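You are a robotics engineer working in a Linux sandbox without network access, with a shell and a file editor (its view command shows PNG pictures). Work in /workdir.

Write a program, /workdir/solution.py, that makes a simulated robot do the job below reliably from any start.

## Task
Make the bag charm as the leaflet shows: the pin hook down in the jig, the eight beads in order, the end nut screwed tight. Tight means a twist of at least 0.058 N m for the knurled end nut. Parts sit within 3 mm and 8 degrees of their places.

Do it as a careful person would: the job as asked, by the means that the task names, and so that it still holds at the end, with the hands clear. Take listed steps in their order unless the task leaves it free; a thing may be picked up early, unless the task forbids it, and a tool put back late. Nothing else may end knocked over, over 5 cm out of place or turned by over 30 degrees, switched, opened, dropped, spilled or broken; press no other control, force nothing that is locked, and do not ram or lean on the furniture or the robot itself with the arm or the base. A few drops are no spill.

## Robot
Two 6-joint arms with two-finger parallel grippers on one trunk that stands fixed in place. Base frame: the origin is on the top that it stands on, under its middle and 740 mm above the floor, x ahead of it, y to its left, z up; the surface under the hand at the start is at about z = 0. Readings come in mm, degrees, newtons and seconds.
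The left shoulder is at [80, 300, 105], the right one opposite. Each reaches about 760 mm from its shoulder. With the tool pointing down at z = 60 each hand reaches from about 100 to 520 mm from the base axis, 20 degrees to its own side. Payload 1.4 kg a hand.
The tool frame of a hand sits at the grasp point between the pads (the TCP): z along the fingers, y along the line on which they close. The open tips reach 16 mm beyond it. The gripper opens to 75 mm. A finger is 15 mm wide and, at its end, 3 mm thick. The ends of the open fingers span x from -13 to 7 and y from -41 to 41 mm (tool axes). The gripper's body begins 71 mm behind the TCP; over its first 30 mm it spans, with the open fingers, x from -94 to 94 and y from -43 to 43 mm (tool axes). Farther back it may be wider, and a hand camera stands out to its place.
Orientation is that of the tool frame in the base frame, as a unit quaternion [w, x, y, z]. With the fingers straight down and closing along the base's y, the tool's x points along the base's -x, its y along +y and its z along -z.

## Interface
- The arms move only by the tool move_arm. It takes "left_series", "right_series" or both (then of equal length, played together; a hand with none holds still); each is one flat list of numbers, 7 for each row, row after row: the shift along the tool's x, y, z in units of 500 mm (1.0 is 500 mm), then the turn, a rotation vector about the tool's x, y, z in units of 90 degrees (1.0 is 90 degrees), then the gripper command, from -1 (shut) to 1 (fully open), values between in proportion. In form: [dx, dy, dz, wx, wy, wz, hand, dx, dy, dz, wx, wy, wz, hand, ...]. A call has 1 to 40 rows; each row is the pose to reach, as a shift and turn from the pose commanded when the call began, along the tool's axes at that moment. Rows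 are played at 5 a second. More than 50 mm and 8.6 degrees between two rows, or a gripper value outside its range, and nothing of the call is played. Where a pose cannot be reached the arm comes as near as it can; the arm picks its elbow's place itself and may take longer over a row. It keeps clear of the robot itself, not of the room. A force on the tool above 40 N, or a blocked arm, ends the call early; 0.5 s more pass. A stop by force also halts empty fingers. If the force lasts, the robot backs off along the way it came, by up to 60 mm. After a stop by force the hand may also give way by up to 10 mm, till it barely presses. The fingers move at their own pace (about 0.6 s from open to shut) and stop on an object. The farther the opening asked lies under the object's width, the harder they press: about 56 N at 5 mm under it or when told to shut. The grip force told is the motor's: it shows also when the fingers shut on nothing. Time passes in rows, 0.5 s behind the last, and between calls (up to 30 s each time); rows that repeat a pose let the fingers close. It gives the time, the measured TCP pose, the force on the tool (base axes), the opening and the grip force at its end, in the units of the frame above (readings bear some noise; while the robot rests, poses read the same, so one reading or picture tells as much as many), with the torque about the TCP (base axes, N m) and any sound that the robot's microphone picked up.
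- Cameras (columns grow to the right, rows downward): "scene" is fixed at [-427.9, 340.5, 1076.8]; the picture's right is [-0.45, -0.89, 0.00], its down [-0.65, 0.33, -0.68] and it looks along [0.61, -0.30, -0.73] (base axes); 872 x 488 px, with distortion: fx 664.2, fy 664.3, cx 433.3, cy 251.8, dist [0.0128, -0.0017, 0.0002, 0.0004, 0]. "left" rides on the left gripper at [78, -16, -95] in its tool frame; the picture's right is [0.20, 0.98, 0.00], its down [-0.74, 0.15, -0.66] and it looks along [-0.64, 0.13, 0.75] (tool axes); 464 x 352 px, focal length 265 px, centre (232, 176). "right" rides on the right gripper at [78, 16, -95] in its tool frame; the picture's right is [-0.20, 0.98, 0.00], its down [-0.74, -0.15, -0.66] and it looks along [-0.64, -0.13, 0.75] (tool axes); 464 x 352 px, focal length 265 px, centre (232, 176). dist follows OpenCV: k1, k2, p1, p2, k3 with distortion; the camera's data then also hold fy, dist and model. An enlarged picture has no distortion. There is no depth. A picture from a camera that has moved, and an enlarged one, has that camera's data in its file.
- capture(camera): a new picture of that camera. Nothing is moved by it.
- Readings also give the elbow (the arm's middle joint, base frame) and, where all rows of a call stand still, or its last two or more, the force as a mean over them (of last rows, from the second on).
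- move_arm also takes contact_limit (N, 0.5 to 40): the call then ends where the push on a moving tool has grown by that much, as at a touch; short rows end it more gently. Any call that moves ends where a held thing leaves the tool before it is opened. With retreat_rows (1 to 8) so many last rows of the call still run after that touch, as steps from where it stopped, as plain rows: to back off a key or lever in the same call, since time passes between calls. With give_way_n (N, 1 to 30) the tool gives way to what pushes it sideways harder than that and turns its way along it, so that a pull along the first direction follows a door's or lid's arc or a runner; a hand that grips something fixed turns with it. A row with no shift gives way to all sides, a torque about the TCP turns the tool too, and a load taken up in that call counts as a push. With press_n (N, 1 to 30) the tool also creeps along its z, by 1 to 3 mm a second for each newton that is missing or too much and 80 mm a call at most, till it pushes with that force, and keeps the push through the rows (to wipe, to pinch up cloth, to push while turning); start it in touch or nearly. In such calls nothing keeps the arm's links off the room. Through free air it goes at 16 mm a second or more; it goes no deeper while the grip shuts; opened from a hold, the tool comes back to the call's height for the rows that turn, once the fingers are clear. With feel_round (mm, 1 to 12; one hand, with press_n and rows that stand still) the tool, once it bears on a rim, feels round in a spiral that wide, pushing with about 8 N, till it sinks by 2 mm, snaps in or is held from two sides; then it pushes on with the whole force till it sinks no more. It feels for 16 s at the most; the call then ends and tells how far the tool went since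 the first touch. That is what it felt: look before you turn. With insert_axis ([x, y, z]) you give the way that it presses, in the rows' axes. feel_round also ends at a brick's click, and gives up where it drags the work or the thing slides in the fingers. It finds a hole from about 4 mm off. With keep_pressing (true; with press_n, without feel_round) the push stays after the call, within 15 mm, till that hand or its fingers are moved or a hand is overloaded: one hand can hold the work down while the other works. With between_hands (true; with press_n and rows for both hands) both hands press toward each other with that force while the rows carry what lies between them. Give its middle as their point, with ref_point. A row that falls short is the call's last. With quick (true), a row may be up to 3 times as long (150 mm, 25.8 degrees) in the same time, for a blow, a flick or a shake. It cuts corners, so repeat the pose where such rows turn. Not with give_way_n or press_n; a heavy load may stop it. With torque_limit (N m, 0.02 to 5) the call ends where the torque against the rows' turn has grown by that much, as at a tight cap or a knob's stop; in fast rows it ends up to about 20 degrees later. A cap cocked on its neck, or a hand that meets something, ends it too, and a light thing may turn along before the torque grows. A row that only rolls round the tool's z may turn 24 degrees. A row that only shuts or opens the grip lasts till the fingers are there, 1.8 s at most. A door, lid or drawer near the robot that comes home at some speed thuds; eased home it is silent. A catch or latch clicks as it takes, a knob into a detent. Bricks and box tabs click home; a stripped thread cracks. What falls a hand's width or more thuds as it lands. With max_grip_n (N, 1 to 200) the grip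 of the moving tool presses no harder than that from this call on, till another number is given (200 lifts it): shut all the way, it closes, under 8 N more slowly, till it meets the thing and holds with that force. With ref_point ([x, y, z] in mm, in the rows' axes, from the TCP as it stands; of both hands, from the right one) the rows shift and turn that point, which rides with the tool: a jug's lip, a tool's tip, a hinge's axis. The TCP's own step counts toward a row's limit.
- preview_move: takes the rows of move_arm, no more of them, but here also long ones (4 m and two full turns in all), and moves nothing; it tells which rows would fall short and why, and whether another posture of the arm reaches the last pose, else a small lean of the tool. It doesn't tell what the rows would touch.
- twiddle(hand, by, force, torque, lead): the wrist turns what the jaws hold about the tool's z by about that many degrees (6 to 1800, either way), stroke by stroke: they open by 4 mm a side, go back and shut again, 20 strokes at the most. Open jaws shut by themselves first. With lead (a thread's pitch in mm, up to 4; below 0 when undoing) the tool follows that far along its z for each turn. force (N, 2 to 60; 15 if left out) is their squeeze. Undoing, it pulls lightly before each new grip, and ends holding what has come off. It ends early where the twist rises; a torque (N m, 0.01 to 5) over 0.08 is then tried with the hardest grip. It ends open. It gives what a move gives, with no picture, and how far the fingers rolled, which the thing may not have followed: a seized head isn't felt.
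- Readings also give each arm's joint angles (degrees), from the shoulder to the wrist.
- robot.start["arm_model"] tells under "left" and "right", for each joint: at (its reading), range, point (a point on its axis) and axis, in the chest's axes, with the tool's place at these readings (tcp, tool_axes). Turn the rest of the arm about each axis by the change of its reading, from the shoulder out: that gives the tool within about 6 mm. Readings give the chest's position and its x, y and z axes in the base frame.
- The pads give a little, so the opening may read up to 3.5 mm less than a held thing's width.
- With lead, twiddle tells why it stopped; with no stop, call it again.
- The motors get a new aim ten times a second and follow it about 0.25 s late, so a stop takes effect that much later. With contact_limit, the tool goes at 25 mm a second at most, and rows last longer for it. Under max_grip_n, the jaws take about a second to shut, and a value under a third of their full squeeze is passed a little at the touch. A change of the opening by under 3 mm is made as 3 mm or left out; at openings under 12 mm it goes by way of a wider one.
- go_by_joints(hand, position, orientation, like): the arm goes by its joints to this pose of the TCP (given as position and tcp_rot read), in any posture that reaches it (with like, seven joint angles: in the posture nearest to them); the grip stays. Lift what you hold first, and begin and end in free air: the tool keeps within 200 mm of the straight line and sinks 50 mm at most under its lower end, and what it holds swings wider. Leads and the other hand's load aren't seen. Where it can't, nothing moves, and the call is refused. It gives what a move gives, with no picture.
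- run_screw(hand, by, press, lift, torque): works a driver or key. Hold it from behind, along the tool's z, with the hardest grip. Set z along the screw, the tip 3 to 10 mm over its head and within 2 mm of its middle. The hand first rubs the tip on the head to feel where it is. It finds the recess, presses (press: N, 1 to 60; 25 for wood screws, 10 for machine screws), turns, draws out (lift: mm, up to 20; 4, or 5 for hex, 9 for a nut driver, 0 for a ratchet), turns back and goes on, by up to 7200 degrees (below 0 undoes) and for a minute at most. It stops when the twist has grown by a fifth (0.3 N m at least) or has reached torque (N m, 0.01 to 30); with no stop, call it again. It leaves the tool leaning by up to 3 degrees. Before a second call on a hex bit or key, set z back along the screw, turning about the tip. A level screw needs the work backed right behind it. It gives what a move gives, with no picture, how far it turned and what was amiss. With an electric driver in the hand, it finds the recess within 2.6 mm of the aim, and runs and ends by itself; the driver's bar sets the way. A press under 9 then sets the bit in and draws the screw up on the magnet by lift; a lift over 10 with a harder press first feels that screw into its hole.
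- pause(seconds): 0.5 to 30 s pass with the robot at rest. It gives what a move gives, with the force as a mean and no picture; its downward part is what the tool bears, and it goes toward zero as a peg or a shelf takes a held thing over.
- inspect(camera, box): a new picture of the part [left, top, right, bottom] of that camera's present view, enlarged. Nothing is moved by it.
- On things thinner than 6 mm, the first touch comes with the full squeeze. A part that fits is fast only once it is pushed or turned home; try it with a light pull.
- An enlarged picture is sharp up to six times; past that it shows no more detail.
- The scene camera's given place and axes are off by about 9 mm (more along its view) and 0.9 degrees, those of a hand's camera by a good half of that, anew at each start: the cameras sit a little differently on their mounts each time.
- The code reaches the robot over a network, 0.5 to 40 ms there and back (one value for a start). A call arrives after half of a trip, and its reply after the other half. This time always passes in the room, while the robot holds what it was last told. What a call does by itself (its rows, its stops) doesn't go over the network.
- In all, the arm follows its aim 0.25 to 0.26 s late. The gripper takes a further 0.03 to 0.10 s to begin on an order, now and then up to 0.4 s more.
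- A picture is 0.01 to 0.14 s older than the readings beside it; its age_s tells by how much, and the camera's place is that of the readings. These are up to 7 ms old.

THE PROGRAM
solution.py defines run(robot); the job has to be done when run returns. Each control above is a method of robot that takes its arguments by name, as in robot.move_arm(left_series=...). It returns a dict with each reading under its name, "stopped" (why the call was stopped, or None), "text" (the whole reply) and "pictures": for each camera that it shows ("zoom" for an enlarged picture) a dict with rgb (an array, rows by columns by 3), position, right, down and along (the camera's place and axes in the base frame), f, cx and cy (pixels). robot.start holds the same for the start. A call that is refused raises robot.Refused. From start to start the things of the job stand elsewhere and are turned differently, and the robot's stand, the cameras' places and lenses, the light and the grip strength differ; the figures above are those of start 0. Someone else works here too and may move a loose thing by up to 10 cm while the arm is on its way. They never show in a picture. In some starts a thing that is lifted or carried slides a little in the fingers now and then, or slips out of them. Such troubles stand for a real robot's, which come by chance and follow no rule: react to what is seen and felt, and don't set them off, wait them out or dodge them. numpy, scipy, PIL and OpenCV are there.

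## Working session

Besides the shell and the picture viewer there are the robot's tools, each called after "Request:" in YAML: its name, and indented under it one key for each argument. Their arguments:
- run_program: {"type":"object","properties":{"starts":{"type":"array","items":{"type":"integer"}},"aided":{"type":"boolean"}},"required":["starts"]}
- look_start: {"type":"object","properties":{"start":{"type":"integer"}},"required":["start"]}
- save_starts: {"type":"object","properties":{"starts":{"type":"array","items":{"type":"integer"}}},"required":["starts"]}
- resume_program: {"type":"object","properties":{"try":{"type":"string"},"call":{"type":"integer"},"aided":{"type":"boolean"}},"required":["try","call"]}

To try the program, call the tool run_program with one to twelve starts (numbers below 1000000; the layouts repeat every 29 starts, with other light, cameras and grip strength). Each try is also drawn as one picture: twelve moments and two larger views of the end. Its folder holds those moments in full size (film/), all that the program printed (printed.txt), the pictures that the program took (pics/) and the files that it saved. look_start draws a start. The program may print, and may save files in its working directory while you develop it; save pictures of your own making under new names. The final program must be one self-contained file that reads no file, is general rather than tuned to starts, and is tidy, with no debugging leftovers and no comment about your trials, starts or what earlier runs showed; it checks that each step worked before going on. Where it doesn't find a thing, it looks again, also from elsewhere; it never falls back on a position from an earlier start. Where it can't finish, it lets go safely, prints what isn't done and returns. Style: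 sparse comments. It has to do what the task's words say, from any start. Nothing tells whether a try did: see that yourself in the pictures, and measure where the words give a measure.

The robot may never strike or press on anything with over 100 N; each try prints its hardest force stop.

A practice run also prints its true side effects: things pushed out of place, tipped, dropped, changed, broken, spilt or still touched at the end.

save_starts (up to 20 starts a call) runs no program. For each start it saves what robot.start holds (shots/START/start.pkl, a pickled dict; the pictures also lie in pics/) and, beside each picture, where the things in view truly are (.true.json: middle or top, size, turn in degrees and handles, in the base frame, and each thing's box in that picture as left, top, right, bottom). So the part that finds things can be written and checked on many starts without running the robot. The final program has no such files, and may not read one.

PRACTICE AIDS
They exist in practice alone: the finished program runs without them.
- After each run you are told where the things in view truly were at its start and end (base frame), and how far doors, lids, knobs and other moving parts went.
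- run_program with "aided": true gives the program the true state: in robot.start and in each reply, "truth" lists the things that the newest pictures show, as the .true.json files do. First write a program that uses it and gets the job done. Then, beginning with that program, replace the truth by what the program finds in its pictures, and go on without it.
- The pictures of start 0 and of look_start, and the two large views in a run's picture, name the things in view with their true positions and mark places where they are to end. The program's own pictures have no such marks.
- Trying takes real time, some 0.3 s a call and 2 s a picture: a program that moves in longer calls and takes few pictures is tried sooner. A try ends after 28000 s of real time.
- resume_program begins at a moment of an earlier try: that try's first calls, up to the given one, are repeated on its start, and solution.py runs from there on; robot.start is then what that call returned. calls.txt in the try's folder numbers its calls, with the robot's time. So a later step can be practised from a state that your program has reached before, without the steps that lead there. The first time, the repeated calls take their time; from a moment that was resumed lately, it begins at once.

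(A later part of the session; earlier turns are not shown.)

```bash
cd /workdir && cat src/job.py
```

```text
# ---------------------------------------------------------------- handling

GRIP = 25
SLOT = Raised(JIG, -JIG_TOP)


def refit(bench, part, views):
    """Corrects a resting part's pose by the close-ups taken on the way to it."""
    kind, view = part.kind, views[-1]
    fit = search(view, kind.shape, [part.pose], 8 / len(views), [4, 4, 4, 0.03, 0.03, 0.03])
    if fit is None or fit.score < 0.2:
        raise Trouble(f"the {kind.name} part is not where it was")
    if unit(view.eye - fit.p)[2] < 0.3 and kind is not PIN:
        part.p = Fit(views[-1:], kind.shape, (fit.p, part.R), [8, 8, 8, 0.01, 0.01, 0.02]).p
    elif len(views) == 1 and kind is not PIN:
        part.p, part.R = settle(bench, view, kind, fit.pose)
    else:
        fit = Fit(views, kind.shape, fit.pose, [2, 2, 0.4, 0.01, 0.01, 0.02], prior=part.pose)
        part.p, part.R = fit.p, fit.R if kind is PIN else part.R


def take(bench, grasp):
    arm, part = grasp.arm, grasp.part
    p, R = grasp.tool(*part.pose)
    bench.travel(arm, arm.reach(p - LIFT * R[:, 2], R)[0], grip=grasp.opening)
    views = []
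    for back in (15, 0):
        views.append(bench.close_up(arm, *((part.at(15), 50) if part.kind is PIN else (part.p, 24))))
        refit(bench, part, views)
        p, R = grasp.tool(*part.pose)
        try:
            arm.go(p - back * R[:, 2], R)
        except Trouble:
            if not bench.daring or norm(arm.pose[0] - p + back * R[:, 2]) > 5.5:
                raise
    grasp.note(*part.pose)
    grasp.home = arm.pose
    bench.remove(part)
    bench.grasp = grasp
    arm.set_grip(0, max_grip_n=GRIP)
    arm.shift(lift_from(arm, p))
    check_held(grasp)


def check_held(grasp):
    if not max(grasp.width - 4.5, 0.8) < grasp.arm.opening < grasp.width + 2.5:
        raise Trouble(f"the {grasp.part.kind.name} part is not in the fingers")


def release(bench, grasp, pose):
    arm, part = grasp.arm, grasp.part
    arm.set_grip(grasp.width + 10)
    arm.load, (part.p, part.R) = arm.load[:0], pose
    bench.remove(part)
    bench.add(part)
    arm.shift(-RETREAT * arm.pose[1][:, 2])


def carry(bench, grasp, goal):
    """Takes the held part to the first place of its goal; gives the axes and the last place."""
    found = goal(grasp)
    if found is None:
        raise Trouble(f"the {grasp.part.kind.name} part sits badly in the fingers")
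    _, R, first, last = found
    way = first - grasp.held()[0]
    if norm(way[:2]) < 20 and way[2] > 0:
        grasp.arm.shift(way[2] * UP)
    bench.travel(grasp.arm, grasp.arm.reach(*grasp.tool(first, R))[0], 15.0)
    check_held(grasp)
    return R, last


def put_down(bench, grasp, goal):
    R, place = carry(bench, grasp, goal)
    grasp.bring(place, R, tries=2)
    release(bench, grasp, (place, R))
    bench.grasp = None


def watches(bench, arm, target):
    eye, axes = arm.camera_pose(arm.joints)
    return (norm(target - eye) < 460 and angle_between(target - eye, axes[:, 2]) < 30 * DEG
            and bench.sight(eye, target, [bench.other(arm)], bench.charm(), 12.0) > 0.05)


def anchored_view(bench, camera, middle, radius, shape, pose):
    """A close-up, slid so that a thing at rest shows where it is known to be; None if that is not seen."""
    view = bench.close_up(camera, middle, radius)
    spread = [8, 8, 3, 0.003, 0.003, 0.003] if shape is SLOT else [8, 8, 0.1, 0.003, 0.003, 0.02]
    fit = search(view, shape, [pose], 10, spread, axes_along(unit(pose[0] - view.eye)), grain=0.3)
    if fit is None or fit.score < 0.25:
        return None
    view.slide(pose[0] - fit.p)
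    return view


def spot_held(view, grasp, shape, pose, swung=True):
    """Fits the held part near a pose; it may have slid and swung between the pads."""
    p, R = grasp.arm.pose
    pads = p + 12 * R[:, 2]
    for reach, swings in ((7, [0]), (12, np.arange(-32, 33, 8) if swung else [0])):
        turns = [turn(swing * DEG * R[:, 1]) for swing in swings]
        poses = [(pads + swing @ (pose[0] - pads), swing @ pose[1]) for swing in turns]
        fit = search(view, shape, poses, reach, [5, 5, 5] + [0.08 if swung else 0.03] * 3, grain=0.3, count=4)
        if fit and fit.score > 0.45:
            break
    return fit if fit and fit.score > 0.27 else None


def asideness(way, rays):
    return np.max([np.abs(np.sin(bearing(way) - bearing(ray))) for ray in rays] or [0], 0)


def measure(bench, grasp, middle, radius, anchor):
    """Sees the held part beside an anchor at rest in two views that agree, and notes its pose."""
    arm, observer, kind = grasp.arm, bench.other(grasp.arm), grasp.part.kind
    shape, pose, closing = SHANK if kind is PIN else kind.shape, grasp.held(), arm.pose[1][:, 1]
    sights, tried = [], []

    def merit(way):
        aside = asideness(way, [ray for _, _, ray in sights[:1]])
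        behind_finger = np.maximum(np.abs(way @ closing) - 0.7, 0) * (kind is not PIN)
        repeated = sum(np.maximum(way @ other - 0.85, 0) for other in tried)
        return 3 * np.minimum(aside, 0.85) - 2 * np.abs(way[:, 2] - 0.3) - 8 * (behind_finger + repeated)

    check_held(grasp)
    for attempt in range(7):
        camera = observer if attempt else arm
        if attempt > 1:
            bench.look(middle, merit, (240, 300, 370, 440), bench.charm(), 12.0)
        elif attempt and not watches(bench, observer, middle):
            continue
        tried.append(unit(camera.camera_pose(camera.joints)[0] - middle))
        view = anchored_view(bench, camera, middle, radius, *anchor)
        fit = view and spot_held(view, grasp, shape, pose, kind is PIN or not sights)
        if not fit or (kind is not PIN and fit.shown < 0.4 and attempt < 4):
            continue
        ray = unit(view.eye - fit.p)
        sights.append((view, fit, ray))
        pose = (fit if kind is PIN else max((fit for _, fit, _ in sights), key=lambda fit: fit.evidence)).pose
        for other_view, other_fit, other_ray in sights[:-1]:
            skew = abs((fit.p - other_fit.p) @ unit(np.cross(ray, other_ray)))
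            if asideness(ray, [other_ray]) > 0.5 and skew < (3.0 if kind is PIN else 1.5):
                views, p = [other_view, view], meeting_point([other_view.eye, view.eye], [other_ray, ray])
                pose = Fit(views, shape, (p, pose[1]), [2, 2, 2, 0.03, 0.03, 0.03], reach=0.9).pose
                pose = (pose[0], rolled(views, pose).R) if kind is PIN else pose
                grasp.note(*pose)
                return pose
    raise Trouble(f"the held {kind.name} part was not seen from two sides")


def beside_pin(bench, grasp):
    """Whether a camera shows the pin running past the held bead and not into it."""
    kind, (p, R) = grasp.part.kind, grasp.held()
    below = rod(-kind.height / 2 - 22, -kind.height / 2 - 2, 0.5)
    for arm in bench.arms.values():
        if arm is grasp.arm or watches(bench, arm, p):
            view = bench.close_up(arm, p - 10 * UP, 36)
            bead = spot_held(view, grasp, kind.shape, (p, R))
            wire = bead and search(view, below, [(bead.p, bench.pin.R)], 16, [5, 5, 5, 0.03, 0.03, 0.03], grain=0.3)
            if wire and wire.score > 0.5 and abs((wire.p - bead.p) @ unit(np.cross(UP, view.eye - p))) > 6:
                return True
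    return False


def squared(kind, held, R):
    """The axes that a held part is to take: R, or for a round one the nearest with that axis."""
    if kind.square or kind is PIN:
        return R
    return turn(np.cross(held[:, 2], R[:, 2])) @ held


def align(bench, grasp, goal, place, R, *what):
    """Brings the held part to a pose beside an anchor, by sight; gives its axes."""
    kind, off = grasp.part.kind, np.inf
    for attempt in range(7):
        R = squared(kind, grasp.held()[1], R)
        if norm(rotvec(R @ grasp.held()[1].T)) > 12 * DEG:
            R = carry(bench, grasp, goal)[0]
        grasp.bring(place, R)
        p, axes = measure(bench, grasp, *what)
        off = norm(across(p - place, R[:, 2])) + 0.25 * norm(rotvec(axes @ squared(kind, axes, R).T)) / DEG
        if off < 1.0 + 0.2 * attempt and abs((p - place) @ R[:, 2]) < 2:
            return squared(kind, axes, R)
    raise Trouble(f"the {kind.name} part stays {off:.1f} mm off its line")


def lower(grasp, places, R, step=3.0):
    """Takes the held part down through the places; tells whether nothing was in its way."""
    for place in places:
        grasp.bring(place, R, step=step, tries=1)
        if (grasp.held()[0] - place)[2] > 3.5:
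            return False
    return True


def sweep(grasp, centre, yaw, rate=8.0, **options):
    """Turns the hand about the vertical through centre, by rate degrees a row."""
    start = bearing((grasp.arm.aimed_pose[1] @ grasp.R)[:, 0])
    angle = wrap(yaw - start)
    yaws = start + np.linspace(0, angle, int(abs(angle) / (rate * DEG)) + 2)
    return grasp.arm.play(grasp.arm.reach(*grasp.tool(centre, spin(2, yaws)))[0], **options)


# --------------------------------------------------------------- the charm

def charm_anchor(bench, height, depth, nut=None):
    """The charm's shape from depth under a height upward, and its pose about that height.

    A nut at the given place only hides what lies behind it.
    """
    pin, low = bench.pin, height - depth
    parts = [(part.kind, (part.p - pin.p)[2]) for part in bench.charm()[1:] if nut is None or part.kind is not NUT]
    levels = [(DISC, 0.0)] * bool(low < COLLAR) + [(kind.shape, z) for kind, z in parts if z + kind.height / 2 > low]
    cover = [] if nut is None else [(NUT.shape, (nut - pin.p)[2])]
    shapes = [Stack(levels + cover, len(levels))] if levels else []
    if nut is None and bench.charm()[-1].kind is not NUT:
        low = max(low, bench.stack_top())
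        shapes += [Raised(POINT, PIN_TIP)] + [rod(low, PIN_TIP - 10, 0.5)] * bool(low < PIN_TIP - 12)
    return Raised(Group(*shapes), -height), (pin.at(height), pin.R)


def confirm(bench, part, least=0.25):
    """Whether a part shows in its place on the charm."""
    kind, tried = part.kind, []
    middle, shape = (part.p + 15 * UP, SHANK) if kind is PIN else (part.p, kind.shape)
    below = [other for other in bench.charm()[1:] if other is not part]
    anchor = (below[-1].kind.shape, below[-1].pose) if below else (SLOT, (bench.jig[0] + JIG_TOP * UP, bench.jig[1]))
    for arm in [*bench.arms.values(), None, None]:
        if arm is None:
            arm = bench.look(middle, lambda way: slanting(tried)(way) - 2 * way[:, 2], (240, 300), bench.charm(), 15.0)
        elif not watches(bench, arm, middle):
            continue
        tried.append(unit(arm.camera_pose(arm.joints)[0] - middle))
        view = anchored_view(bench, arm, middle, 36, *anchor)
        poses = upright_poses(kind, part.p) if kind.square else [part.pose]
        fit = view and search(view, shape, poses, 3, [1, 1, 0.1, 0.02, 0.02, 0.04], axes_along(tried[-1]), grain=0.3)
        if fit and fit.score > least and norm(fit.p - part.p) < (3.5 if kind is NUT else 2):
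            return fit
    return None


def gauged_view(bench, arm, middle, radius):
    """A close-up whose camera is placed and turned by one of the jig; None if the jig does not show."""
    p, R = seat_of(bench, PIN)
    gauge = anchored_view(bench, arm, p - 12 * UP, 60, SLOT, (p, R))
    if gauge is None:
        return None
    jig = Fit([gauge], SLOT, (p, R), [3, 3, 3, 0.03, 0.03, 0.03])
    view, swing = bench.close_up(arm, middle, radius), R @ jig.R.T
    view.slide(p + swing @ (gauge.eye - jig.p) - view.eye)
    view.axes = swing @ view.axes
    return view


def charm_views(bench, middle, radius):
    """Yields gauged close-ups of the charm from across the slot, each from another side."""
    slot, tried = bench.jig[1][:, 0], []

    def merit(way):
        return 3 * np.minimum(asideness(way, [slot]), 0.85) + slanting(tried)(way) - way[:, 2]

    for _ in range(4):
        arm = bench.look(bench.pin.at(55), merit, (300, 370), bench.charm(), 15.0)
        tried.append(unit(arm.camera_pose(arm.joints)[0] - bench.pin.p))
        view = gauged_view(bench, arm, middle, radius)
        if view:
            yield view


def stance(bench, allowed=1.8):
    """The pose of the pin, which can lean along the slot; None if it does not show.

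    A tip that is farther off than allowed is looked at twice.
    """
    pin, shape, views = bench.pin, charm_anchor(bench, 0.0, 0.0)[0], []
    leans = turn(np.arange(-24, 25, 1.5)[:, None] * DEG * bench.jig[1][:, 1])
    poses = [(pin.p + 19 * (lean[:, 2] - UP), lean @ pin.R) for lean in leans]
    for view in charm_views(bench, pin.at(70), 88):
        fit = search(view, shape, poses, 2, [1, 0.3, 0.4, 0.0003, 0.1, 0.02], bench.jig[1], grain=0.7, others=views)
        if fit and fit.score > 0.25:
            if views or norm((fit.p + PIN_TIP * fit.R[:, 2] - pin.p)[:2]) < allowed:
                return fit.pose
            views.append(view)
    return None


def nudge(bench, grasp, anchor, pose, wanted):
    """Takes hold of a part of the charm that has this pose and sets it to the wanted one."""
    arm, (p, R) = grasp.arm, grasp.tool(*pose)
    bench.travel(arm, arm.reach(p - 30 * R[:, 2], R)[0], 12.0, grip=grasp.opening)
    arm.go(p, R, step=6.0)
    view = anchored_view(bench, arm, pose[0], 30, *anchor)
    error = arm.camera_pose(arm.joints)[0] - view.eye if view else 0
    grasp.bring(pose[0] + error, pose[1])
    arm.set_grip(0, max_grip_n=GRIP)
    grasp.bring(wanted[0] + error, wanted[1], step=3.0, tries=2)
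    arm.set_grip(grasp.opening)
    arm.shift(-RETREAT * arm.pose[1][:, 2])


def square_up(bench, cube):
    """Turns the cube on the charm square to the jig, less what tightening will turn it."""
    wanted, allowed = (bench.jig[1], 4.0) if bench.tight else (bench.jig[1] @ spin(2, 2.5 * DEG), 2.5)
    shape = Stack([(part.kind.shape, (part.p - cube.p)[2]) for part in bench.charm() if part.p[2] >= cube.p[2]], 1)
    for attempt in range(4):
        fits = (search(view, shape, upright_poses(cube.kind, cube.p), 4, [2, 2, 0.4, 0.01, 0.01, 0.2], grain=0.3)
                for view in charm_views(bench, cube.p, 25))
        fit = next((fit for fit in fits if fit and fit.score > 0.25), None)
        if fit is None:
            raise Trouble("the cube does not show on the charm")
        off = wrap(bearing(fit.R[:, 0]) - bearing(wanted[:, 0]), np.pi / 2)
        cube.R = spin(2, off) @ wanted
        grasp = abs(off) > (allowed + 0.5 * attempt) * DEG and plan(bench, cube, lambda grasp: (slant_merit(grasp),))
        if not grasp:
            return
        nudge(bench, grasp, (shape, cube.pose), cube.pose, (cube.p, wanted))
    raise Trouble("the cube does not stay square")


def straighten(bench):
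    """Stands the pin upright if it leans, and squares the cube on it."""
    pin, top = bench.pin, bench.charm()[-1]
    part = top if top.kind is NUT else pin
    height = (top.p - pin.p)[2] if top.kind is NUT else max(PIN_TIP - 12, bench.stack_top() + 8.5)
    for allowed in (1.8, 2.0, 2.3, 2.6):
        pose = stance(bench, allowed)
        if pose is None:
            raise Trouble("the pin does not show in the jig")
        p, R = pose
        if norm((p + PIN_TIP * R[:, 2] - pin.p)[:2]) < allowed:
            cube = next((part for part in bench.charm() if part.kind.square), None)
            return cube and square_up(bench, cube)
        grasp, yaws = crown_grasp(bench, part, pin.at(height))
        grasp.opening, crown, upright = 36.0, p + height * R[:, 2], spin(2, yaws[len(yaws) // 2])
        anchor = charm_anchor(bench, height, 35)[0], (crown, R)
        nudge(bench, grasp, anchor, (crown, axes_along(R[:, 2]) @ upright), (pin.at(height), upright))
    raise Trouble("the pin leans in the jig")


def nut_gap(bench, arm, expected):
    """The gap under the nut on the pin, as the arm's camera shows it; None if it does not."""
    top = bench.stack_top()
    place = bench.pin.at(top + expected + NUT.height / 2)
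    view = anchored_view(bench, arm, place - 4 * UP, 26, *charm_anchor(bench, top, 20, place))
    fit = view and search(view, NUT.shape, [(place, bench.pin.R)], 7, [3, 3, 0.3, 0.03, 0.03, 0.03],
                          axes_along(unit(place - view.eye)), grain=0.3)
    if not fit or fit.score < 0.3:
        return None
    seen = meeting_point([view.eye, place], [unit(fit.p - view.eye), UP])
    return expected + (seen - place)[2] if norm((seen - place)[:2]) < 1.2 else None


# ----------------------------------------------------------------- the job

NUT_RESTS = 4.2     # the gap under the nut before its thread takes
PITCH = 0.5
NUT_GRIP = 32       # N; at this squeeze the pads slip on the nut at well over twice the twist that counts as tight


def locate(bench, kind):
    """A loose part of this kind, just seen from near."""
    near = None
    for _ in range(4):
        loose = [part for part in bench.parts if part.kind is kind and not part.placed]
        part = max(loose, key=lambda part: abs(part.R[2, 2])) if loose and near is None else find_part(bench, kind, near)
        if examine(bench, part):
            return part
        near = part.p
        bench.remove(part)
    raise Trouble(f"a {kind.name} part was not found")


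def restage(bench, part):
    """Puts an awkward part down anew, going nearer to the robot's own guard if there is no other way."""
    staging = onto_table(bench, part)
    for daring in (0.0, 8.0, 15.0, 22.0):
        bench.daring = daring
        grasp = plan(bench, part, staging, anyhow=True)
        if grasp:
            take(bench, grasp)
            return put_down(bench, grasp, staging)
    raise Trouble(f"the {part.kind.name} part cannot be reached")


def fetch(bench, kind, goal):
    """Picks a part up so that it can reach its goal."""
    for _ in range(5):
        bench.daring = 0.0
        if kind is PIN:
            find_pin(bench)
        part = bench.pin if kind is PIN else locate(bench, kind)
        grasp = plan(bench, part, goal)
        if grasp:
            take(bench, grasp)
            return grasp
        restage(bench, part)
    raise Trouble(f"the {kind.name} part could not be set right")


def seat_of(bench, kind):
    """The pose of the next part on the charm."""
    if kind is PIN:
        return bench.jig[0] + JIG_TOP * UP, bench.jig[1]
    return bench.pin.at(bench.stack_top() + kind.height / 2 + (kind is NUT) * NUT_RESTS / 2), bench.pin.R


def leave(bench, grasp, pose):
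    """Lets go of a part on the charm and checks that it is there."""
    release(bench, grasp, pose)
    if not confirm(bench, grasp.part):
        raise Trouble(f"the {grasp.part.kind.name} part is not in its place")
    bench.grasp = None


def stand_pin(bench):
    goal = into_jig(bench)
    grasp = fetch(bench, PIN, goal)
    R, seat = carry(bench, grasp, goal)
    for _ in range(4):
        R = align(bench, grasp, goal, seat + (5 - HOOK_END) * UP, R, seat + 18 * UP, 36, (SLOT, seat_of(bench, PIN)))
        if lower(grasp, seat + np.array([[22], [15], [8], [-0.5]]) * UP, R):
            grasp.part.placed = True
            leave(bench, grasp, (seat, R))
            return straighten(bench)
    raise Trouble("the hook does not go into the slot")


def over_tip(bench, grasp, goal, R):
    """Lines the held part up just over the pin's tip; gives its axes."""
    pin, half = bench.pin, grasp.part.kind.height / 2
    for gap in (12, 5):
        R = align(bench, grasp, goal, pin.at(PIN_TIP + gap + half), R, pin.at(PIN_TIP + 4), 30, charm_anchor(bench, PIN_TIP, 40))
    return R


def lift_off(bench, grasp):
    """Raises a part that is held at the jig until it is clear of the slot or the pin."""
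    kind, p = grasp.part.kind, grasp.held()[0]
    clear = JIG_TOP + (8 - HOOK_END if kind is PIN else PIN_TIP + 15 + kind.height / 2)
    if norm((p - bench.jig[0])[:2]) < 30 and p[2] < clear:
        grasp.arm.shift((clear - p[2]) * UP)


def thread(bench, kind):
    pin, (seat, _) = bench.pin, seat_of(bench, kind)
    goal = onto_pin(bench, kind, (seat - pin.p)[2] + 1)
    grasp = fetch(bench, kind, goal)
    R, last = carry(bench, grasp, goal)
    through = pin.at(PIN_TIP - min(8 + kind.height / 2, PIN_TIP - (seat - pin.p)[2] - 1))
    for _ in range(4):
        R = over_tip(bench, grasp, goal, R)
        if lower(grasp, [pin.at(PIN_TIP + kind.height / 2 - 6), through], R) and not beside_pin(bench, grasp):
            break
        lift_off(bench, grasp)
    else:
        raise Trouble(f"the {kind.name} bead does not go on the pin")
    grasp.part.placed = True
    bench.make_room(grasp.arm, grasp.arm.reach(*grasp.tool(np.linspace(through, last, 4), R))[0], 8)
    grasp.bring(last, R, step=6.0, tries=1)
    leave(bench, grasp, (seat, R))
    if kind.square:
        straighten(bench)


def start_nut(bench):
    """Sets the nut on the pin and gives it a first turn under a light push."""
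    rest = bench.pin.at(bench.stack_top() + NUT_RESTS + NUT.height / 2)
    goal = onto_thread(bench, rest - 2 * UP)
    grasp = fetch(bench, NUT, goal)
    arm, R = grasp.arm, carry(bench, grasp, goal)[0]
    for _ in range(4):
        R = over_tip(bench, grasp, goal, R)
        lower(grasp, [rest + 3 * UP, rest], R, 2.0)
        grasp.part.placed = True    # the thread may have caught, and lifting the nut would then pull the pin out
        gaps = (nut_gap(bench, camera, NUT_RESTS) for camera in (arm, bench.other(arm))
                if camera is arm or watches(bench, camera, rest))
        gap = next((gap for gap in gaps if gap is not None), NUT_RESTS)
        if gap < NUT_RESTS + 3:
            break
        grasp.part.placed = False
        lift_off(bench, grasp)
    else:
        raise Trouble("the nut does not go on the pin")
    p, axes = arm.aimed_pose
    centre, yaws = p + axes @ grasp.p - (gap - NUT_RESTS + 2) * UP, clear_turns(bench, grasp, rest - 2 * UP)
    if len(yaws):
        bench.make_room(arm, arm.reach(*grasp.tool(centre, spin(2, yaws)))[0], 10)
        sweep(grasp, centre, yaws[-1])
    leave(bench, grasp, seat_of(bench, NUT))
    straighten(bench)


def sound_out(bench, grasp, yaws):
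    """Swings the open hand over the nut; gives where the seated nut's middle is for this arm, and the arm's sag."""
    arm, top, errors, sags = grasp.arm, bench.stack_top(), [], []
    above = grasp.part.p + 22 * UP
    anchor = charm_anchor(bench, top, 20, grasp.part.p)
    bench.park(bench.other(arm), arm.reach(*grasp.tool(above, spin(2, yaws)))[0])
    bench.travel(arm, arm.reach(*grasp.tool(above, spin(2, yaws[-1])))[0], 12.0, grip=grasp.opening)
    for yaw in np.linspace(yaws[-1], yaws[0], 4):
        sweep(grasp, above, yaw)
        sags.append(arm.aimed_pose[0] - arm.pose[0])
        view = anchored_view(bench, arm, bench.pin.at(top), 28, *anchor)
        if view:
            seen = Fit([view], *anchor, [8, 8, 8, 0.02, 0.02, 0.02]).p
            errors.append(arm.camera_pose(arm.joints)[0] - view.eye + seen - anchor[1][0])
    if len(errors) < 3:
        raise Trouble("the top of the charm was not seen")
    return bench.pin.at(top + NUT.height / 2) + np.mean(errors, 0), np.mean(sags, 0)


def grip_nut(grasp, place, yaw):
    """Shuts the fingers on the nut alone, going higher where they meet the wider bead under it."""
    for rise in (0, 2, 4):
        grasp.bring(place + rise * UP, spin(2, yaw), step=6.0, tolerance=1.2, tries=2)
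        grasp.arm.set_grip(0, max_grip_n=NUT_GRIP)
        if NUT.width - 4 < grasp.arm.opening < NUT.width + 0.5:
            return rise
        grasp.arm.set_grip(grasp.opening)
    raise Trouble("the fingers do not shut on the nut")


def has_stalled(gaps, stride, turns):
    """Whether the nut has all but stopped sinking over so many turns; gaps has one entry, or None, for each stroke."""
    count = int(turns / stride) + 2
    seen = [(number, gap) for number, gap in enumerate(gaps[-count:]) if gap is not None]
    return len(gaps) >= count and len(seen) >= 0.8 * count and np.polyfit(*zip(*seen), 1)[0] > -0.3 * PITCH * stride


def screw(bench):
    """Runs the nut down stroke by stroke until it sits on the beads and the pads slip on it."""
    nut = bench.charm()[-1]
    grasp, yaws = crown_grasp(bench, nut, nut.p)
    arm, (seated, sag) = grasp.arm, sound_out(bench, grasp, yaws)
    gap, gaps, stride = NUT_RESTS / 2, [], (yaws[0] - yaws[-1]) / (2 * np.pi)
    for stroke in range(int(18 / stride)):
        gaps.append(nut_gap(bench, arm, gap))
        gap = gap if gaps[-1] is None else max(gaps[-1], 0.0)
        if gap < 1.3 and has_stalled(gaps, stride, 1.6):
            bench.tight, nut.p = True, bench.pin.at(bench.stack_top() + NUT.height / 2)
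            return arm.shift(RETREAT * UP)
        if gaps[-4:] == [None] * 4 or has_stalled(gaps, stride, 5):
            break
        seated = seated + grip_nut(grasp, seated + gap * UP, yaws[0]) * UP / 2
        centre = seated + sag + gap * UP
        sweep(grasp, centre - min(2 + 0.2 * stroke, 4) * (gap > NUT_RESTS - 1) * UP, yaws[-1])
        arm.set_grip(grasp.opening)
        sweep(grasp, centre, yaws[0])
    raise Trouble("the nut does not run down the thread")


def let_go(bench):
    """Empties the hands and backs them off; a part that is not on the charm is put down."""
    grasp = bench.grasp
    if grasp and len(grasp.arm.load):
        arm, part = grasp.arm, grasp.part
        if part.placed or arm.opening < 0.8:
            return release(bench, grasp, grasp.held())
        grasp.width = arm.opening
        lift_off(bench, grasp)
        first, second = [onto_table(bench, part), back_home][::-1 if part.kind is PIN else 1]
        try:
            return put_down(bench, grasp, first)
        except Trouble:
            check_held(grasp)
            return put_down(bench, grasp, second)
    for arm in bench.arms.values():
        if arm.grip < 20:
            arm.set_grip(30)
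        if bench.clearance(arm, arm.joints) < 12:
            arm.shift(-25 * arm.pose[1][:, 2])


def recover(bench):
    """After a mishap: frees the hands, stands the pin upright and finds the part that was handled last."""
    let_go(bench)
    part = bench.grasp and bench.grasp.part
    there = None
    if part:
        bench.remove(part)
        if norm((part.p - bench.jig[0])[:2]) < 70:
            there = Pin(seat_of(bench, PIN)) if part.kind is PIN else Part(part.kind, seat_of(bench, part.kind))
            there.placed = True
            bench.add(there)
    try:
        for arm in bench.arms.values():
            bench.park(arm)
        if bench.charm() and (there is not bench.pin or stance(bench)):
            straighten(bench)
        if there and confirm(bench, there, 0.36):
            part = there = None
    finally:
        bench.remove(there)
    if part and part.kind is PIN:
        find_pin(bench, part.at(60) * [1, 1, 0])
    elif part:
        find_part(bench, part.kind, part.p * [1, 1, 0] + 10 * UP)
    bench.grasp = None


def take_stock(bench):
    survey(bench)
    for kind in [KINDS[name] for name in ORDER] + [NUT]:
        if sum(part.kind is kind for part in bench.parts) < kind.count:
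            hunt(bench, kind, bench.views, None, 3)


def steps_left(bench):
    """What is still to do, as names and actions."""
    steps = [("the pin", stand_pin)]
    steps += [(f"the {name} bead", lambda bench, name=name: thread(bench, KINDS[name])) for name in ORDER]
    steps += [("setting the nut on", start_nut)]
    first = [("finding the things", take_stock)] * (bench.clutter is None)
    return first + steps[len(bench.charm()):] + [("screwing the nut tight", screw)] * (not bench.tight)


def work(bench):
    """Does the steps in order and tries again after mishaps; gives the last mishap if it gives up."""
    mishaps, upset = [], False
    while True:
        steps = steps_left(bench)
        bench.setbacks = mishaps.count(len(steps))
        try:
            if upset:
                recover(bench)
                upset = False
            elif steps:
                steps[0][1](bench)
            else:
                return straighten(bench)
        except Exception as mishap:
            upset = True
            mishaps.append(len(steps))
            if bench.setbacks >= 9 or len(mishaps) > 40:
                return mishap


def finish(bench):
    mishap = work(bench)
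    for action in [let_go] * 2 * bool(mishap) + [lambda bench, arm=arm: bench.park(arm) for arm in bench.arms.values()]:
        try:
            action(bench)
        except Trouble as trouble:
            print("A hand could not be drawn back:", trouble)
    if mishap:
        print(f"Not done: {', '.join(name for name, _ in steps_left(bench)) or 'standing the pin upright'} ({mishap}).")
    else:
        print("The charm is made.")
```

```bash
cd /workdir && cat src/kin.py src/world.py src/arm.py
```

```text
"""Makes the beaded bag charm: pin into the jig, eight beads in order, end nut tight.

Lengths are in mm and angles in radians, unless a name or a call says degrees.
"""
import itertools

import cv2
import numpy as np
from scipy import ndimage
from scipy.optimize import least_squares
from scipy.spatial.transform import Rotation

SIDE = {"left": 1, "right": -1}
DOWN = np.diag([-1.0, 1.0, -1.0])
X, Y, UP = np.eye(3)
DEG = np.pi / 180


class Trouble(Exception):
    """A step did not work."""


# ---------------------------------------------------------------- geometry

def spin(axis, angle):
    angle = np.asarray(angle, float)
    i, j = (axis + 1) % 3, (axis + 2) % 3
    R = np.zeros(angle.shape + (3, 3))
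    R[..., axis, axis] = 1
    R[..., i, i] = R[..., j, j] = np.cos(angle)
    R[..., j, i] = np.sin(angle)
    R[..., i, j] = -np.sin(angle)
    return R


def norm(v):
    return np.linalg.norm(v, axis=-1)


def unit(v):
    v = np.asarray(v, float)
    return v / np.maximum(norm(v), 1e-9)[..., None]


def turn(vector):
    return Rotation.from_rotvec(vector).as_matrix()


def rotvec(R):
    return Rotation.from_matrix(R).as_rotvec()


def across(v, direction):
    return v - (v @ direction) * direction


def meeting_point(eyes, rays):
    flat = [np.eye(3) - np.outer(ray, ray) for ray in rays]
    return np.linalg.solve(sum(flat), sum(P @ eye for P, eye in zip(flat, eyes)))


def wrap(angle, period=2 * np.pi):
    return (angle + period / 2) % period - period / 2


def bearing(v):
    return np.arctan2(v[..., 1], v[..., 0])


def angle_between(a, b):
    return np.arccos(np.clip(np.sum(unit(a) * unit(b), -1), -1, 1))


def axes_along(z):
    """The least turn that brings the vertical to z."""
    axis = np.cross(UP, z)
    return turn((unit(axis) if norm(axis) > 1e-9 else X) * angle_between(UP, z))


def orient(heading, tilt):
    """Tool axes: the closing line level, the fingers leaning ahead by tilt."""
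    return spin(2, heading) @ spin(1, -np.asarray(tilt)) @ DOWN


def grid(*ranges):
    return [g.ravel() for g in np.meshgrid(*ranges, indexing="ij")]


# -------------------------------------------------------------- kinematics

UPPER_ARM = np.array([0, 0, 264.0])
FOREARM = np.array([245.0, 0, 60])
WRIST = np.array([0, 0, -74.0])
HAND = np.array([-44, 0, -166.3])


def shoulder(side):
    return np.array([60.0, 300.0 * SIDE[side], 105.0])


def chain(side, q):
    """Shoulder, elbow, wrist, wrist centre and TCP, and the tool's axes."""
    q = np.moveaxis(np.asarray(q, float), -1, 0)
    R = spin(2, q[0])
    points = [shoulder(side) + R @ (20 * X)]
    for pitch, link in ((q[1], UPPER_ARM), (q[2] - np.pi / 2, FOREARM), (q[3] - np.pi / 2, WRIST)):
        R = R @ spin(1, pitch)
        points.append(points[-1] + R @ link)
    R = R @ spin(0, -q[4]) @ spin(2, -q[5])
    points.append(points[-1] + R @ HAND)
    return np.stack(points, -2), R @ DOWN


def fk(side, q):
    points, R = chain(side, q)
    return points[..., 4, :], R


def ik(side, p, R):
    """Joint angles for a pose, and their least distance from a limit in degrees."""
    R = R @ DOWN
    c = p - R @ HAND - shoulder(side)
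    yaw = bearing(c)
    M = spin(2, -yaw) @ R
    pitch = np.arctan2(M[..., 0, 2], M[..., 2, 2])
    x = norm(c[..., :2]) - 20 - WRIST[2] * np.sin(pitch)
    z = c[..., 2] - WRIST[2] * np.cos(pitch)
    upper, fore = norm(UPPER_ARM), norm(FOREARM)
    stretch = (x * x + z * z - upper ** 2 - fore ** 2) / (2 * upper * fore)
    bend = np.arccos(np.clip(stretch, -1, 1))
    lean = np.arctan2(x, z) - np.arctan2(fore * np.sin(bend), upper + fore * np.cos(bend))
    elbow = bend + np.arctan2(FOREARM[2], FOREARM[0])
    q = np.stack([yaw, lean, elbow, pitch + np.pi - lean - elbow,
                  np.arcsin(np.clip(M[..., 1, 2], -1, 1)), -np.arctan2(M[..., 1, 0], M[..., 1, 1])], -1)
    return q, joint_room(q)


def joint_room(q):
    low, high = np.array([[-148, -88, 28, -88, -88, -118], [148, 118, 175, 88, 88, 118]])
    return np.minimum(q / DEG - low, high - q / DEG).min(-1)


def gravity_load(side, q):
    """Rough torque of the arm's weight about each joint, in N m."""
    points, R = chain(side, q)
    q = np.asarray(q)
    across = spin(2, q[..., 0]) @ Y
    wrist_axis = -spin(2, q[..., 0]) @ spin(1, q[..., 1:4].sum(-1) - np.pi) @ X
    axes = [across, across, across, wrist_axis, R[..., 2]]
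    P = np.moveaxis(points, -2, 0)
    masses = [(1.4, (P[0] + P[1]) / 2), (1.0, (P[1] + P[2]) / 2), (0.45, (P[2] + P[3]) / 2),
              (0.4, P[3] + R @ [0, 0, 20]), (0.6, P[3] + R @ [8, 0, 90])]
    load = [sum(m * np.sum(np.cross(c - P[min(j, 3)], -UP) * axes[j], -1) for m, c in masses[j:])
            for j in range(5)]
    return 9.81e-3 * np.stack([0 * load[0]] + load, -1)


# --------------------------------------------------------------- obstacles

LEAFLET_WIDTH, LEAFLET_LENGTH, LEAFLET_LEAN = 420.0, 297.0, 27 * DEG
# the camera mast and the arms' feet, as rods with a radius
POSTS = [(0 * UP, 40 * UP, 52), (0 * UP, np.array([-90.0, 0, 700]), 36)]
POSTS += [(shoulder(side) * [1, 1, 0], shoulder(side), 48) for side in SIDE]


def hand_spheres(side, opening):
    """The gripper as rows of x, y, z and radius in the tool's axes."""
    finger = [(14.4, (-3.5, 0.5, 4.4), 1.6), (10, (-7, -1, 4.6), 1.9), (5, (-11.5, -3.5, 4.6), 2.2),
              (-1, (-16, -6, 4.3), 2.6), (-8, (-20, -8, 3.5), 3.5), (-17, (-23, -10, 2), 6),
              (-30, (-30, -15, 0), 9), (-48, (-44, -23, -2), 13)]
    rows = [(x, s * (opening / 2 + r), z, r) for z, xs, r in finger for x in xs for s in (-1, 1)]
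    rows += [(x, y, -86, 19) for x in (-77, -55, -33, -11) for y in (-26, 0, 26)]
    rows += [(-44, 0, -120, 34), (-44, 0, -166, 42), (82, -16 * SIDE[side], -100, 21),
             (50, -10 * SIDE[side], -115, 11), (15, -5 * SIDE[side], -128, 11)]
    return np.array(rows, float)


def arm_spheres(points, R, hand):
    """Centres and radii of spheres that cover an arm's links; the hand's come first."""
    centres = [points[..., 4:, :] + hand[:, :3] @ np.swapaxes(R, -1, -2)]
    radii = [hand[:, 3]]
    for link, shares, radius in ((2, (0, 0.5), 44), (1, (0, 0.2, 0.4, 0.6, 0.8), 44), (0, (0.3, 0.55, 0.8), 38)):
        a, b = points[..., link:link + 1, :], points[..., link + 1:link + 2, :]
        centres.append(a + np.array(shares)[:, None] * (b - a))
        radii.append([radius] * len(shares))
    return np.concatenate(centres, -2), np.concatenate(radii)


def to_box(points, centre, yaw, half):
    d = np.abs((points - centre) @ spin(2, yaw)) - half
    return norm(np.maximum(d, 0)) + np.minimum(d.max(-1), 0)


def to_rod(points, a, b, radius):
    along = np.clip((points - a) @ (b - a) / max((b - a) @ (b - a), 1e-9), 0, 1)
    return norm(points - a - along[..., None] * (b - a)) - radius


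def to_feet(points):
    plates = [to_box(points, shoulder(side) * [1, 1, 0], 0.0, np.array([37, 102, 20])) for side in SIDE]
    return np.min(plates + [to_rod(points, *post) for post in POSTS], 0)


def to_leaflet(points, foot, yaw):
    """The leaflet's lower edge runs along its x through foot; it leans back toward its y."""
    x, y, z = np.moveaxis((points - foot) @ spin(2, yaw), -1, 0)
    d = np.stack([z * np.sin(LEAFLET_LEAN) - y * np.cos(LEAFLET_LEAN), np.abs(x) - LEAFLET_WIDTH / 2,
                  z - LEAFLET_LENGTH * np.cos(LEAFLET_LEAN)], -1)
    return norm(np.maximum(d, 0)) + np.minimum(d.max(-1), 0)


def find_path(start, goal, clearance, margin):
    """Joint-space corners of a short way that keeps the margin, except near its ends."""
    ends = clearance(np.array([start, goal])) - 1.0

    def clear(a, b):
        q = np.linspace(a, b, int(np.abs(b - a).sum() / (3 * DEG)) + 2)
        allowed = np.minimum(ends[0] + 150 * np.abs(q - start).max(1), ends[1] + 150 * np.abs(q - goal).max(1))
        return np.all(clearance(q) >= np.minimum(margin, allowed))

    def raised(q, by):
        return np.clip(q + by * np.array([0, -1.0, 0.2, 0.3, 0, 0]), [-9, -1.2, 0.6, -1.4, -9, -9], [9, 9, 2.9, 1.4, 9, 9])

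    ways = [[]]
    for by in np.array([6, 12, 20, 30, 45]) * DEG:
        ways += [[raised((start + goal) / 2, by)], [raised(start, by), raised(goal, by)]]
    rng = np.random.default_rng(0)
    for spread in np.linspace(10, 45, 300) * DEG:
        vias = np.array([start, goal]) + rng.normal(0, spread, (2, 6)) * [0.6, 1, 1, 1, 0.6, 0.6]
        vias = raised(vias, spread)
        if joint_room(vias).min() > 5:
            ways += [list(vias[:1]), list(vias[1:]), list(vias)]
    for vias in ways:
        path = [start] + vias + [goal]
        if all(clear(a, b) for a, b in zip(path, path[1:])):
            return path
    raise Trouble("no clear way for the arm")


# -------------------------------------------------------------------- arms

def picture_axes(picture):
    axes = np.array([picture["right"], picture["down"], picture["along"]], float).T
    return Rotation.from_matrix(axes).as_matrix()


class Arm:
    """One arm with its camera. Joint angles are the motors'; poses are true ones, by the calibration."""

    # joint offsets, sag per N m, camera shift and turn, shift and tilt of the arm's foot, wrist play
    USUAL = np.r_[np.array([0, 0.4, 0, 0, 0, 0, 0, 0.03, 0.08, 0.2, 0.6, 0]) * DEG, np.zeros(6), 2.7, 0, 0,
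                  np.array([0, -0.9, 0.3]) * DEG]
    SPREAD = np.r_[np.array([1, 0.7, 0.7, 2.8, 1.8, 3, 0.001, 0.06, 0.1, 0.4, 0.6, 0.3]) * DEG, 3.5, 3.5, 9.0,
                   [0.5 * DEG] * 3, 3.5, 3.0, 3.0, np.array([0.35, 0.4, 0.2]) * DEG]

    def __init__(self, robot, side):
        self.robot, self.side = robot, side
        self.errors = self.USUAL.copy()
        self.reading = robot.start
        self.aim = self.read_pose()
        self.grip, self.load, self.refused = self.opening, np.zeros((0, 4)), []
        picture = robot.start["pictures"][side]
        p, R = self.aim
        self.mount = R.T @ (picture["position"] - p), R.T @ picture_axes(picture)

    @property
    def opening(self):
        return self.reading[self.side + "_opening"]

    def read_pose(self):
        w, *xyz = self.reading[self.side + "_tcp_rot"]
        return np.array(self.reading[self.side + "_position"]), Rotation.from_quat(xyz + [w]).as_matrix()

    @property
    def joints(self):
        return ik(self.side, *self.read_pose())[0]

    @property
    def aimed_joints(self):
        return ik(self.side, *self.aim)[0]

    @property
    def pose(self):
        return self.pose_at(self.joints)

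    @property
    def aimed_pose(self):
        return self.pose_at(self.aimed_joints)

    def joint_error(self, q, errors):
        load = gravity_load(self.side, q)
        return errors[:6] + errors[6:12] * load + np.eye(6)[4] * errors[23] * np.tanh(load / 0.1)

    def foot(self, errors):
        place, tilt = shoulder(self.side) * [1, 1, 0], turn([*errors[21:23], 0])
        return place + errors[18:21] + 235 * errors[3] * X - tilt @ place, tilt

    def links(self, q, errors=None):
        errors = self.errors if errors is None else errors
        points, R = chain(self.side, q + self.joint_error(q, errors))
        shift, tilt = self.foot(errors)
        return shift + points @ tilt.T, tilt @ R

    def pose_at(self, q, errors=None):
        points, R = self.links(q, errors)
        return points[..., 4, :], R

    def reach(self, p, R):
        """Joint angles for a pose, and the room that the motors have left there in degrees."""
        shift, tilt = self.foot(self.errors)
        bent, room = ik(self.side, (p - shift) @ tilt, tilt.T @ R)
        q = bent - self.joint_error(bent - self.joint_error(bent - self.errors[:6], self.errors), self.errors)
        return q, np.minimum(joint_room(q), room + 3)

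    def spheres(self, q, opening):
        return arm_spheres(*self.links(q), np.r_[hand_spheres(self.side, opening), self.load])

    def camera_in_tool(self, errors=None):
        errors = self.errors if errors is None else errors
        return self.mount[0] + self.mount[1] @ errors[12:15], self.mount[1] @ turn(errors[15:18])

    def camera_pose(self, q, errors=None):
        p, R = self.pose_at(q, errors)
        shift, axes = self.camera_in_tool(errors)
        return p + R @ shift, R @ axes

    def picture_joints(self, picture):
        R = picture_axes(picture) @ self.mount[1].T
        return ik(self.side, picture["position"] - R @ self.mount[0], R)[0]

    def play(self, joints, grips=None, **options):
        """Plays joint angles as rows; gives why a limit among the options stopped them, or None."""
        points, axes = fk(self.side, joints)
        grips = np.broadcast_to(self.grip if grips is None else grips, len(joints))
        for first in range(0, len(joints), 40):
            part = slice(first, first + 40)
            p, R = self.aim
            rows = np.c_[(points[part] - p) @ R / 500, rotvec(R.T @ axes[part]) / (np.pi / 2),
                         np.clip(grips[part] / 37.5 - 1, -1, 1)]
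            self.reading = self.robot.move_arm(**{self.side + "_series": rows.ravel().tolist()}, **options)
            self.aim, self.grip = (points[part][-1], axes[part][-1]), grips[part][-1]
            why = self.reading["stopped"]
            if why and "limit" in "".join(options) and self.opening > 1:
                self.aim = self.read_pose()
                return why
            if why or (self.strayed(2.5) and any("out of reach" in key for key in self.reading)):
                self.aim = self.read_pose()
                self.refused.append(joints[part][-1])
                raise Trouble(why or "the arm fell short of a pose")
        return None

    def strayed(self, by):
        p, R = self.read_pose()
        return norm(p - self.aim[0]) + 150 * norm(rotvec(R.T @ self.aim[1])) > by

    def pace(self, joints, step):
        """Rows along a finely sampled way: even steps, eased at both ends."""
        points, axes = fk(self.side, joints)
        turns = norm(rotvec(np.swapaxes(axes[:-1], 1, 2) @ axes[1:]))
        cost = np.maximum(norm(np.diff(points, axis=0)) / step, turns / min(7.5 * DEG, step * 0.5 * DEG))
        cost = np.r_[0, np.cumsum(cost + 1e-9)]
        count = int(np.ceil(cost[-1])) + 1
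        speed = np.ones(count)
        speed[[0, -1]] = 0.5
        at = np.cumsum(speed) / speed.sum() * cost[-1]
        return np.stack([np.interp(at, cost, j) for j in joints.T], 1)

    def follow(self, corners, step=36.0, grip=None):
        corners = [self.aimed_joints] + list(corners)
        fine = np.concatenate([np.linspace(a, b, 40) for a, b in zip(corners, corners[1:])])
        self.play(self.pace(fine, step), grip)
        if self.strayed(10):
            self.aim = self.read_pose()

    def line(self, p, R=None, step=12.0, grip=None, **options):
        """Moves the aim straight to a pose."""
        p0, R0 = self.aimed_pose
        share = np.linspace(0, 1, 30)[:, None]
        swing = np.zeros(3) if R is None else rotvec(R0.T @ R)
        joints, room = self.reach(p0 + share * (p - p0), R0 @ turn(share * swing))
        if room.min() < min(0, room[0] - 0.5):
            raise Trouble("a pose is out of reach")
        return self.play(self.pace(joints, step), grip, **options)

    def shift(self, by, swing=(0, 0, 0), **options):
        p, R = self.aimed_pose
        return self.line(p + by, turn(swing) @ R, **options)

    def go(self, p, R=None, tolerance=0.7, tries=3, **options):
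        """Moves straight until the pose that is read is the given one."""
        R = self.pose[1] if R is None else R
        for _ in range(tries):
            why = self.shift(p - self.pose[0], rotvec(R @ self.pose[1].T), **options)
            if why or norm(p - self.pose[0]) < tolerance:
                return why

    def set_grip(self, opening, **options):
        return self.play(np.array([self.aimed_joints] * 2), opening, **options)
```

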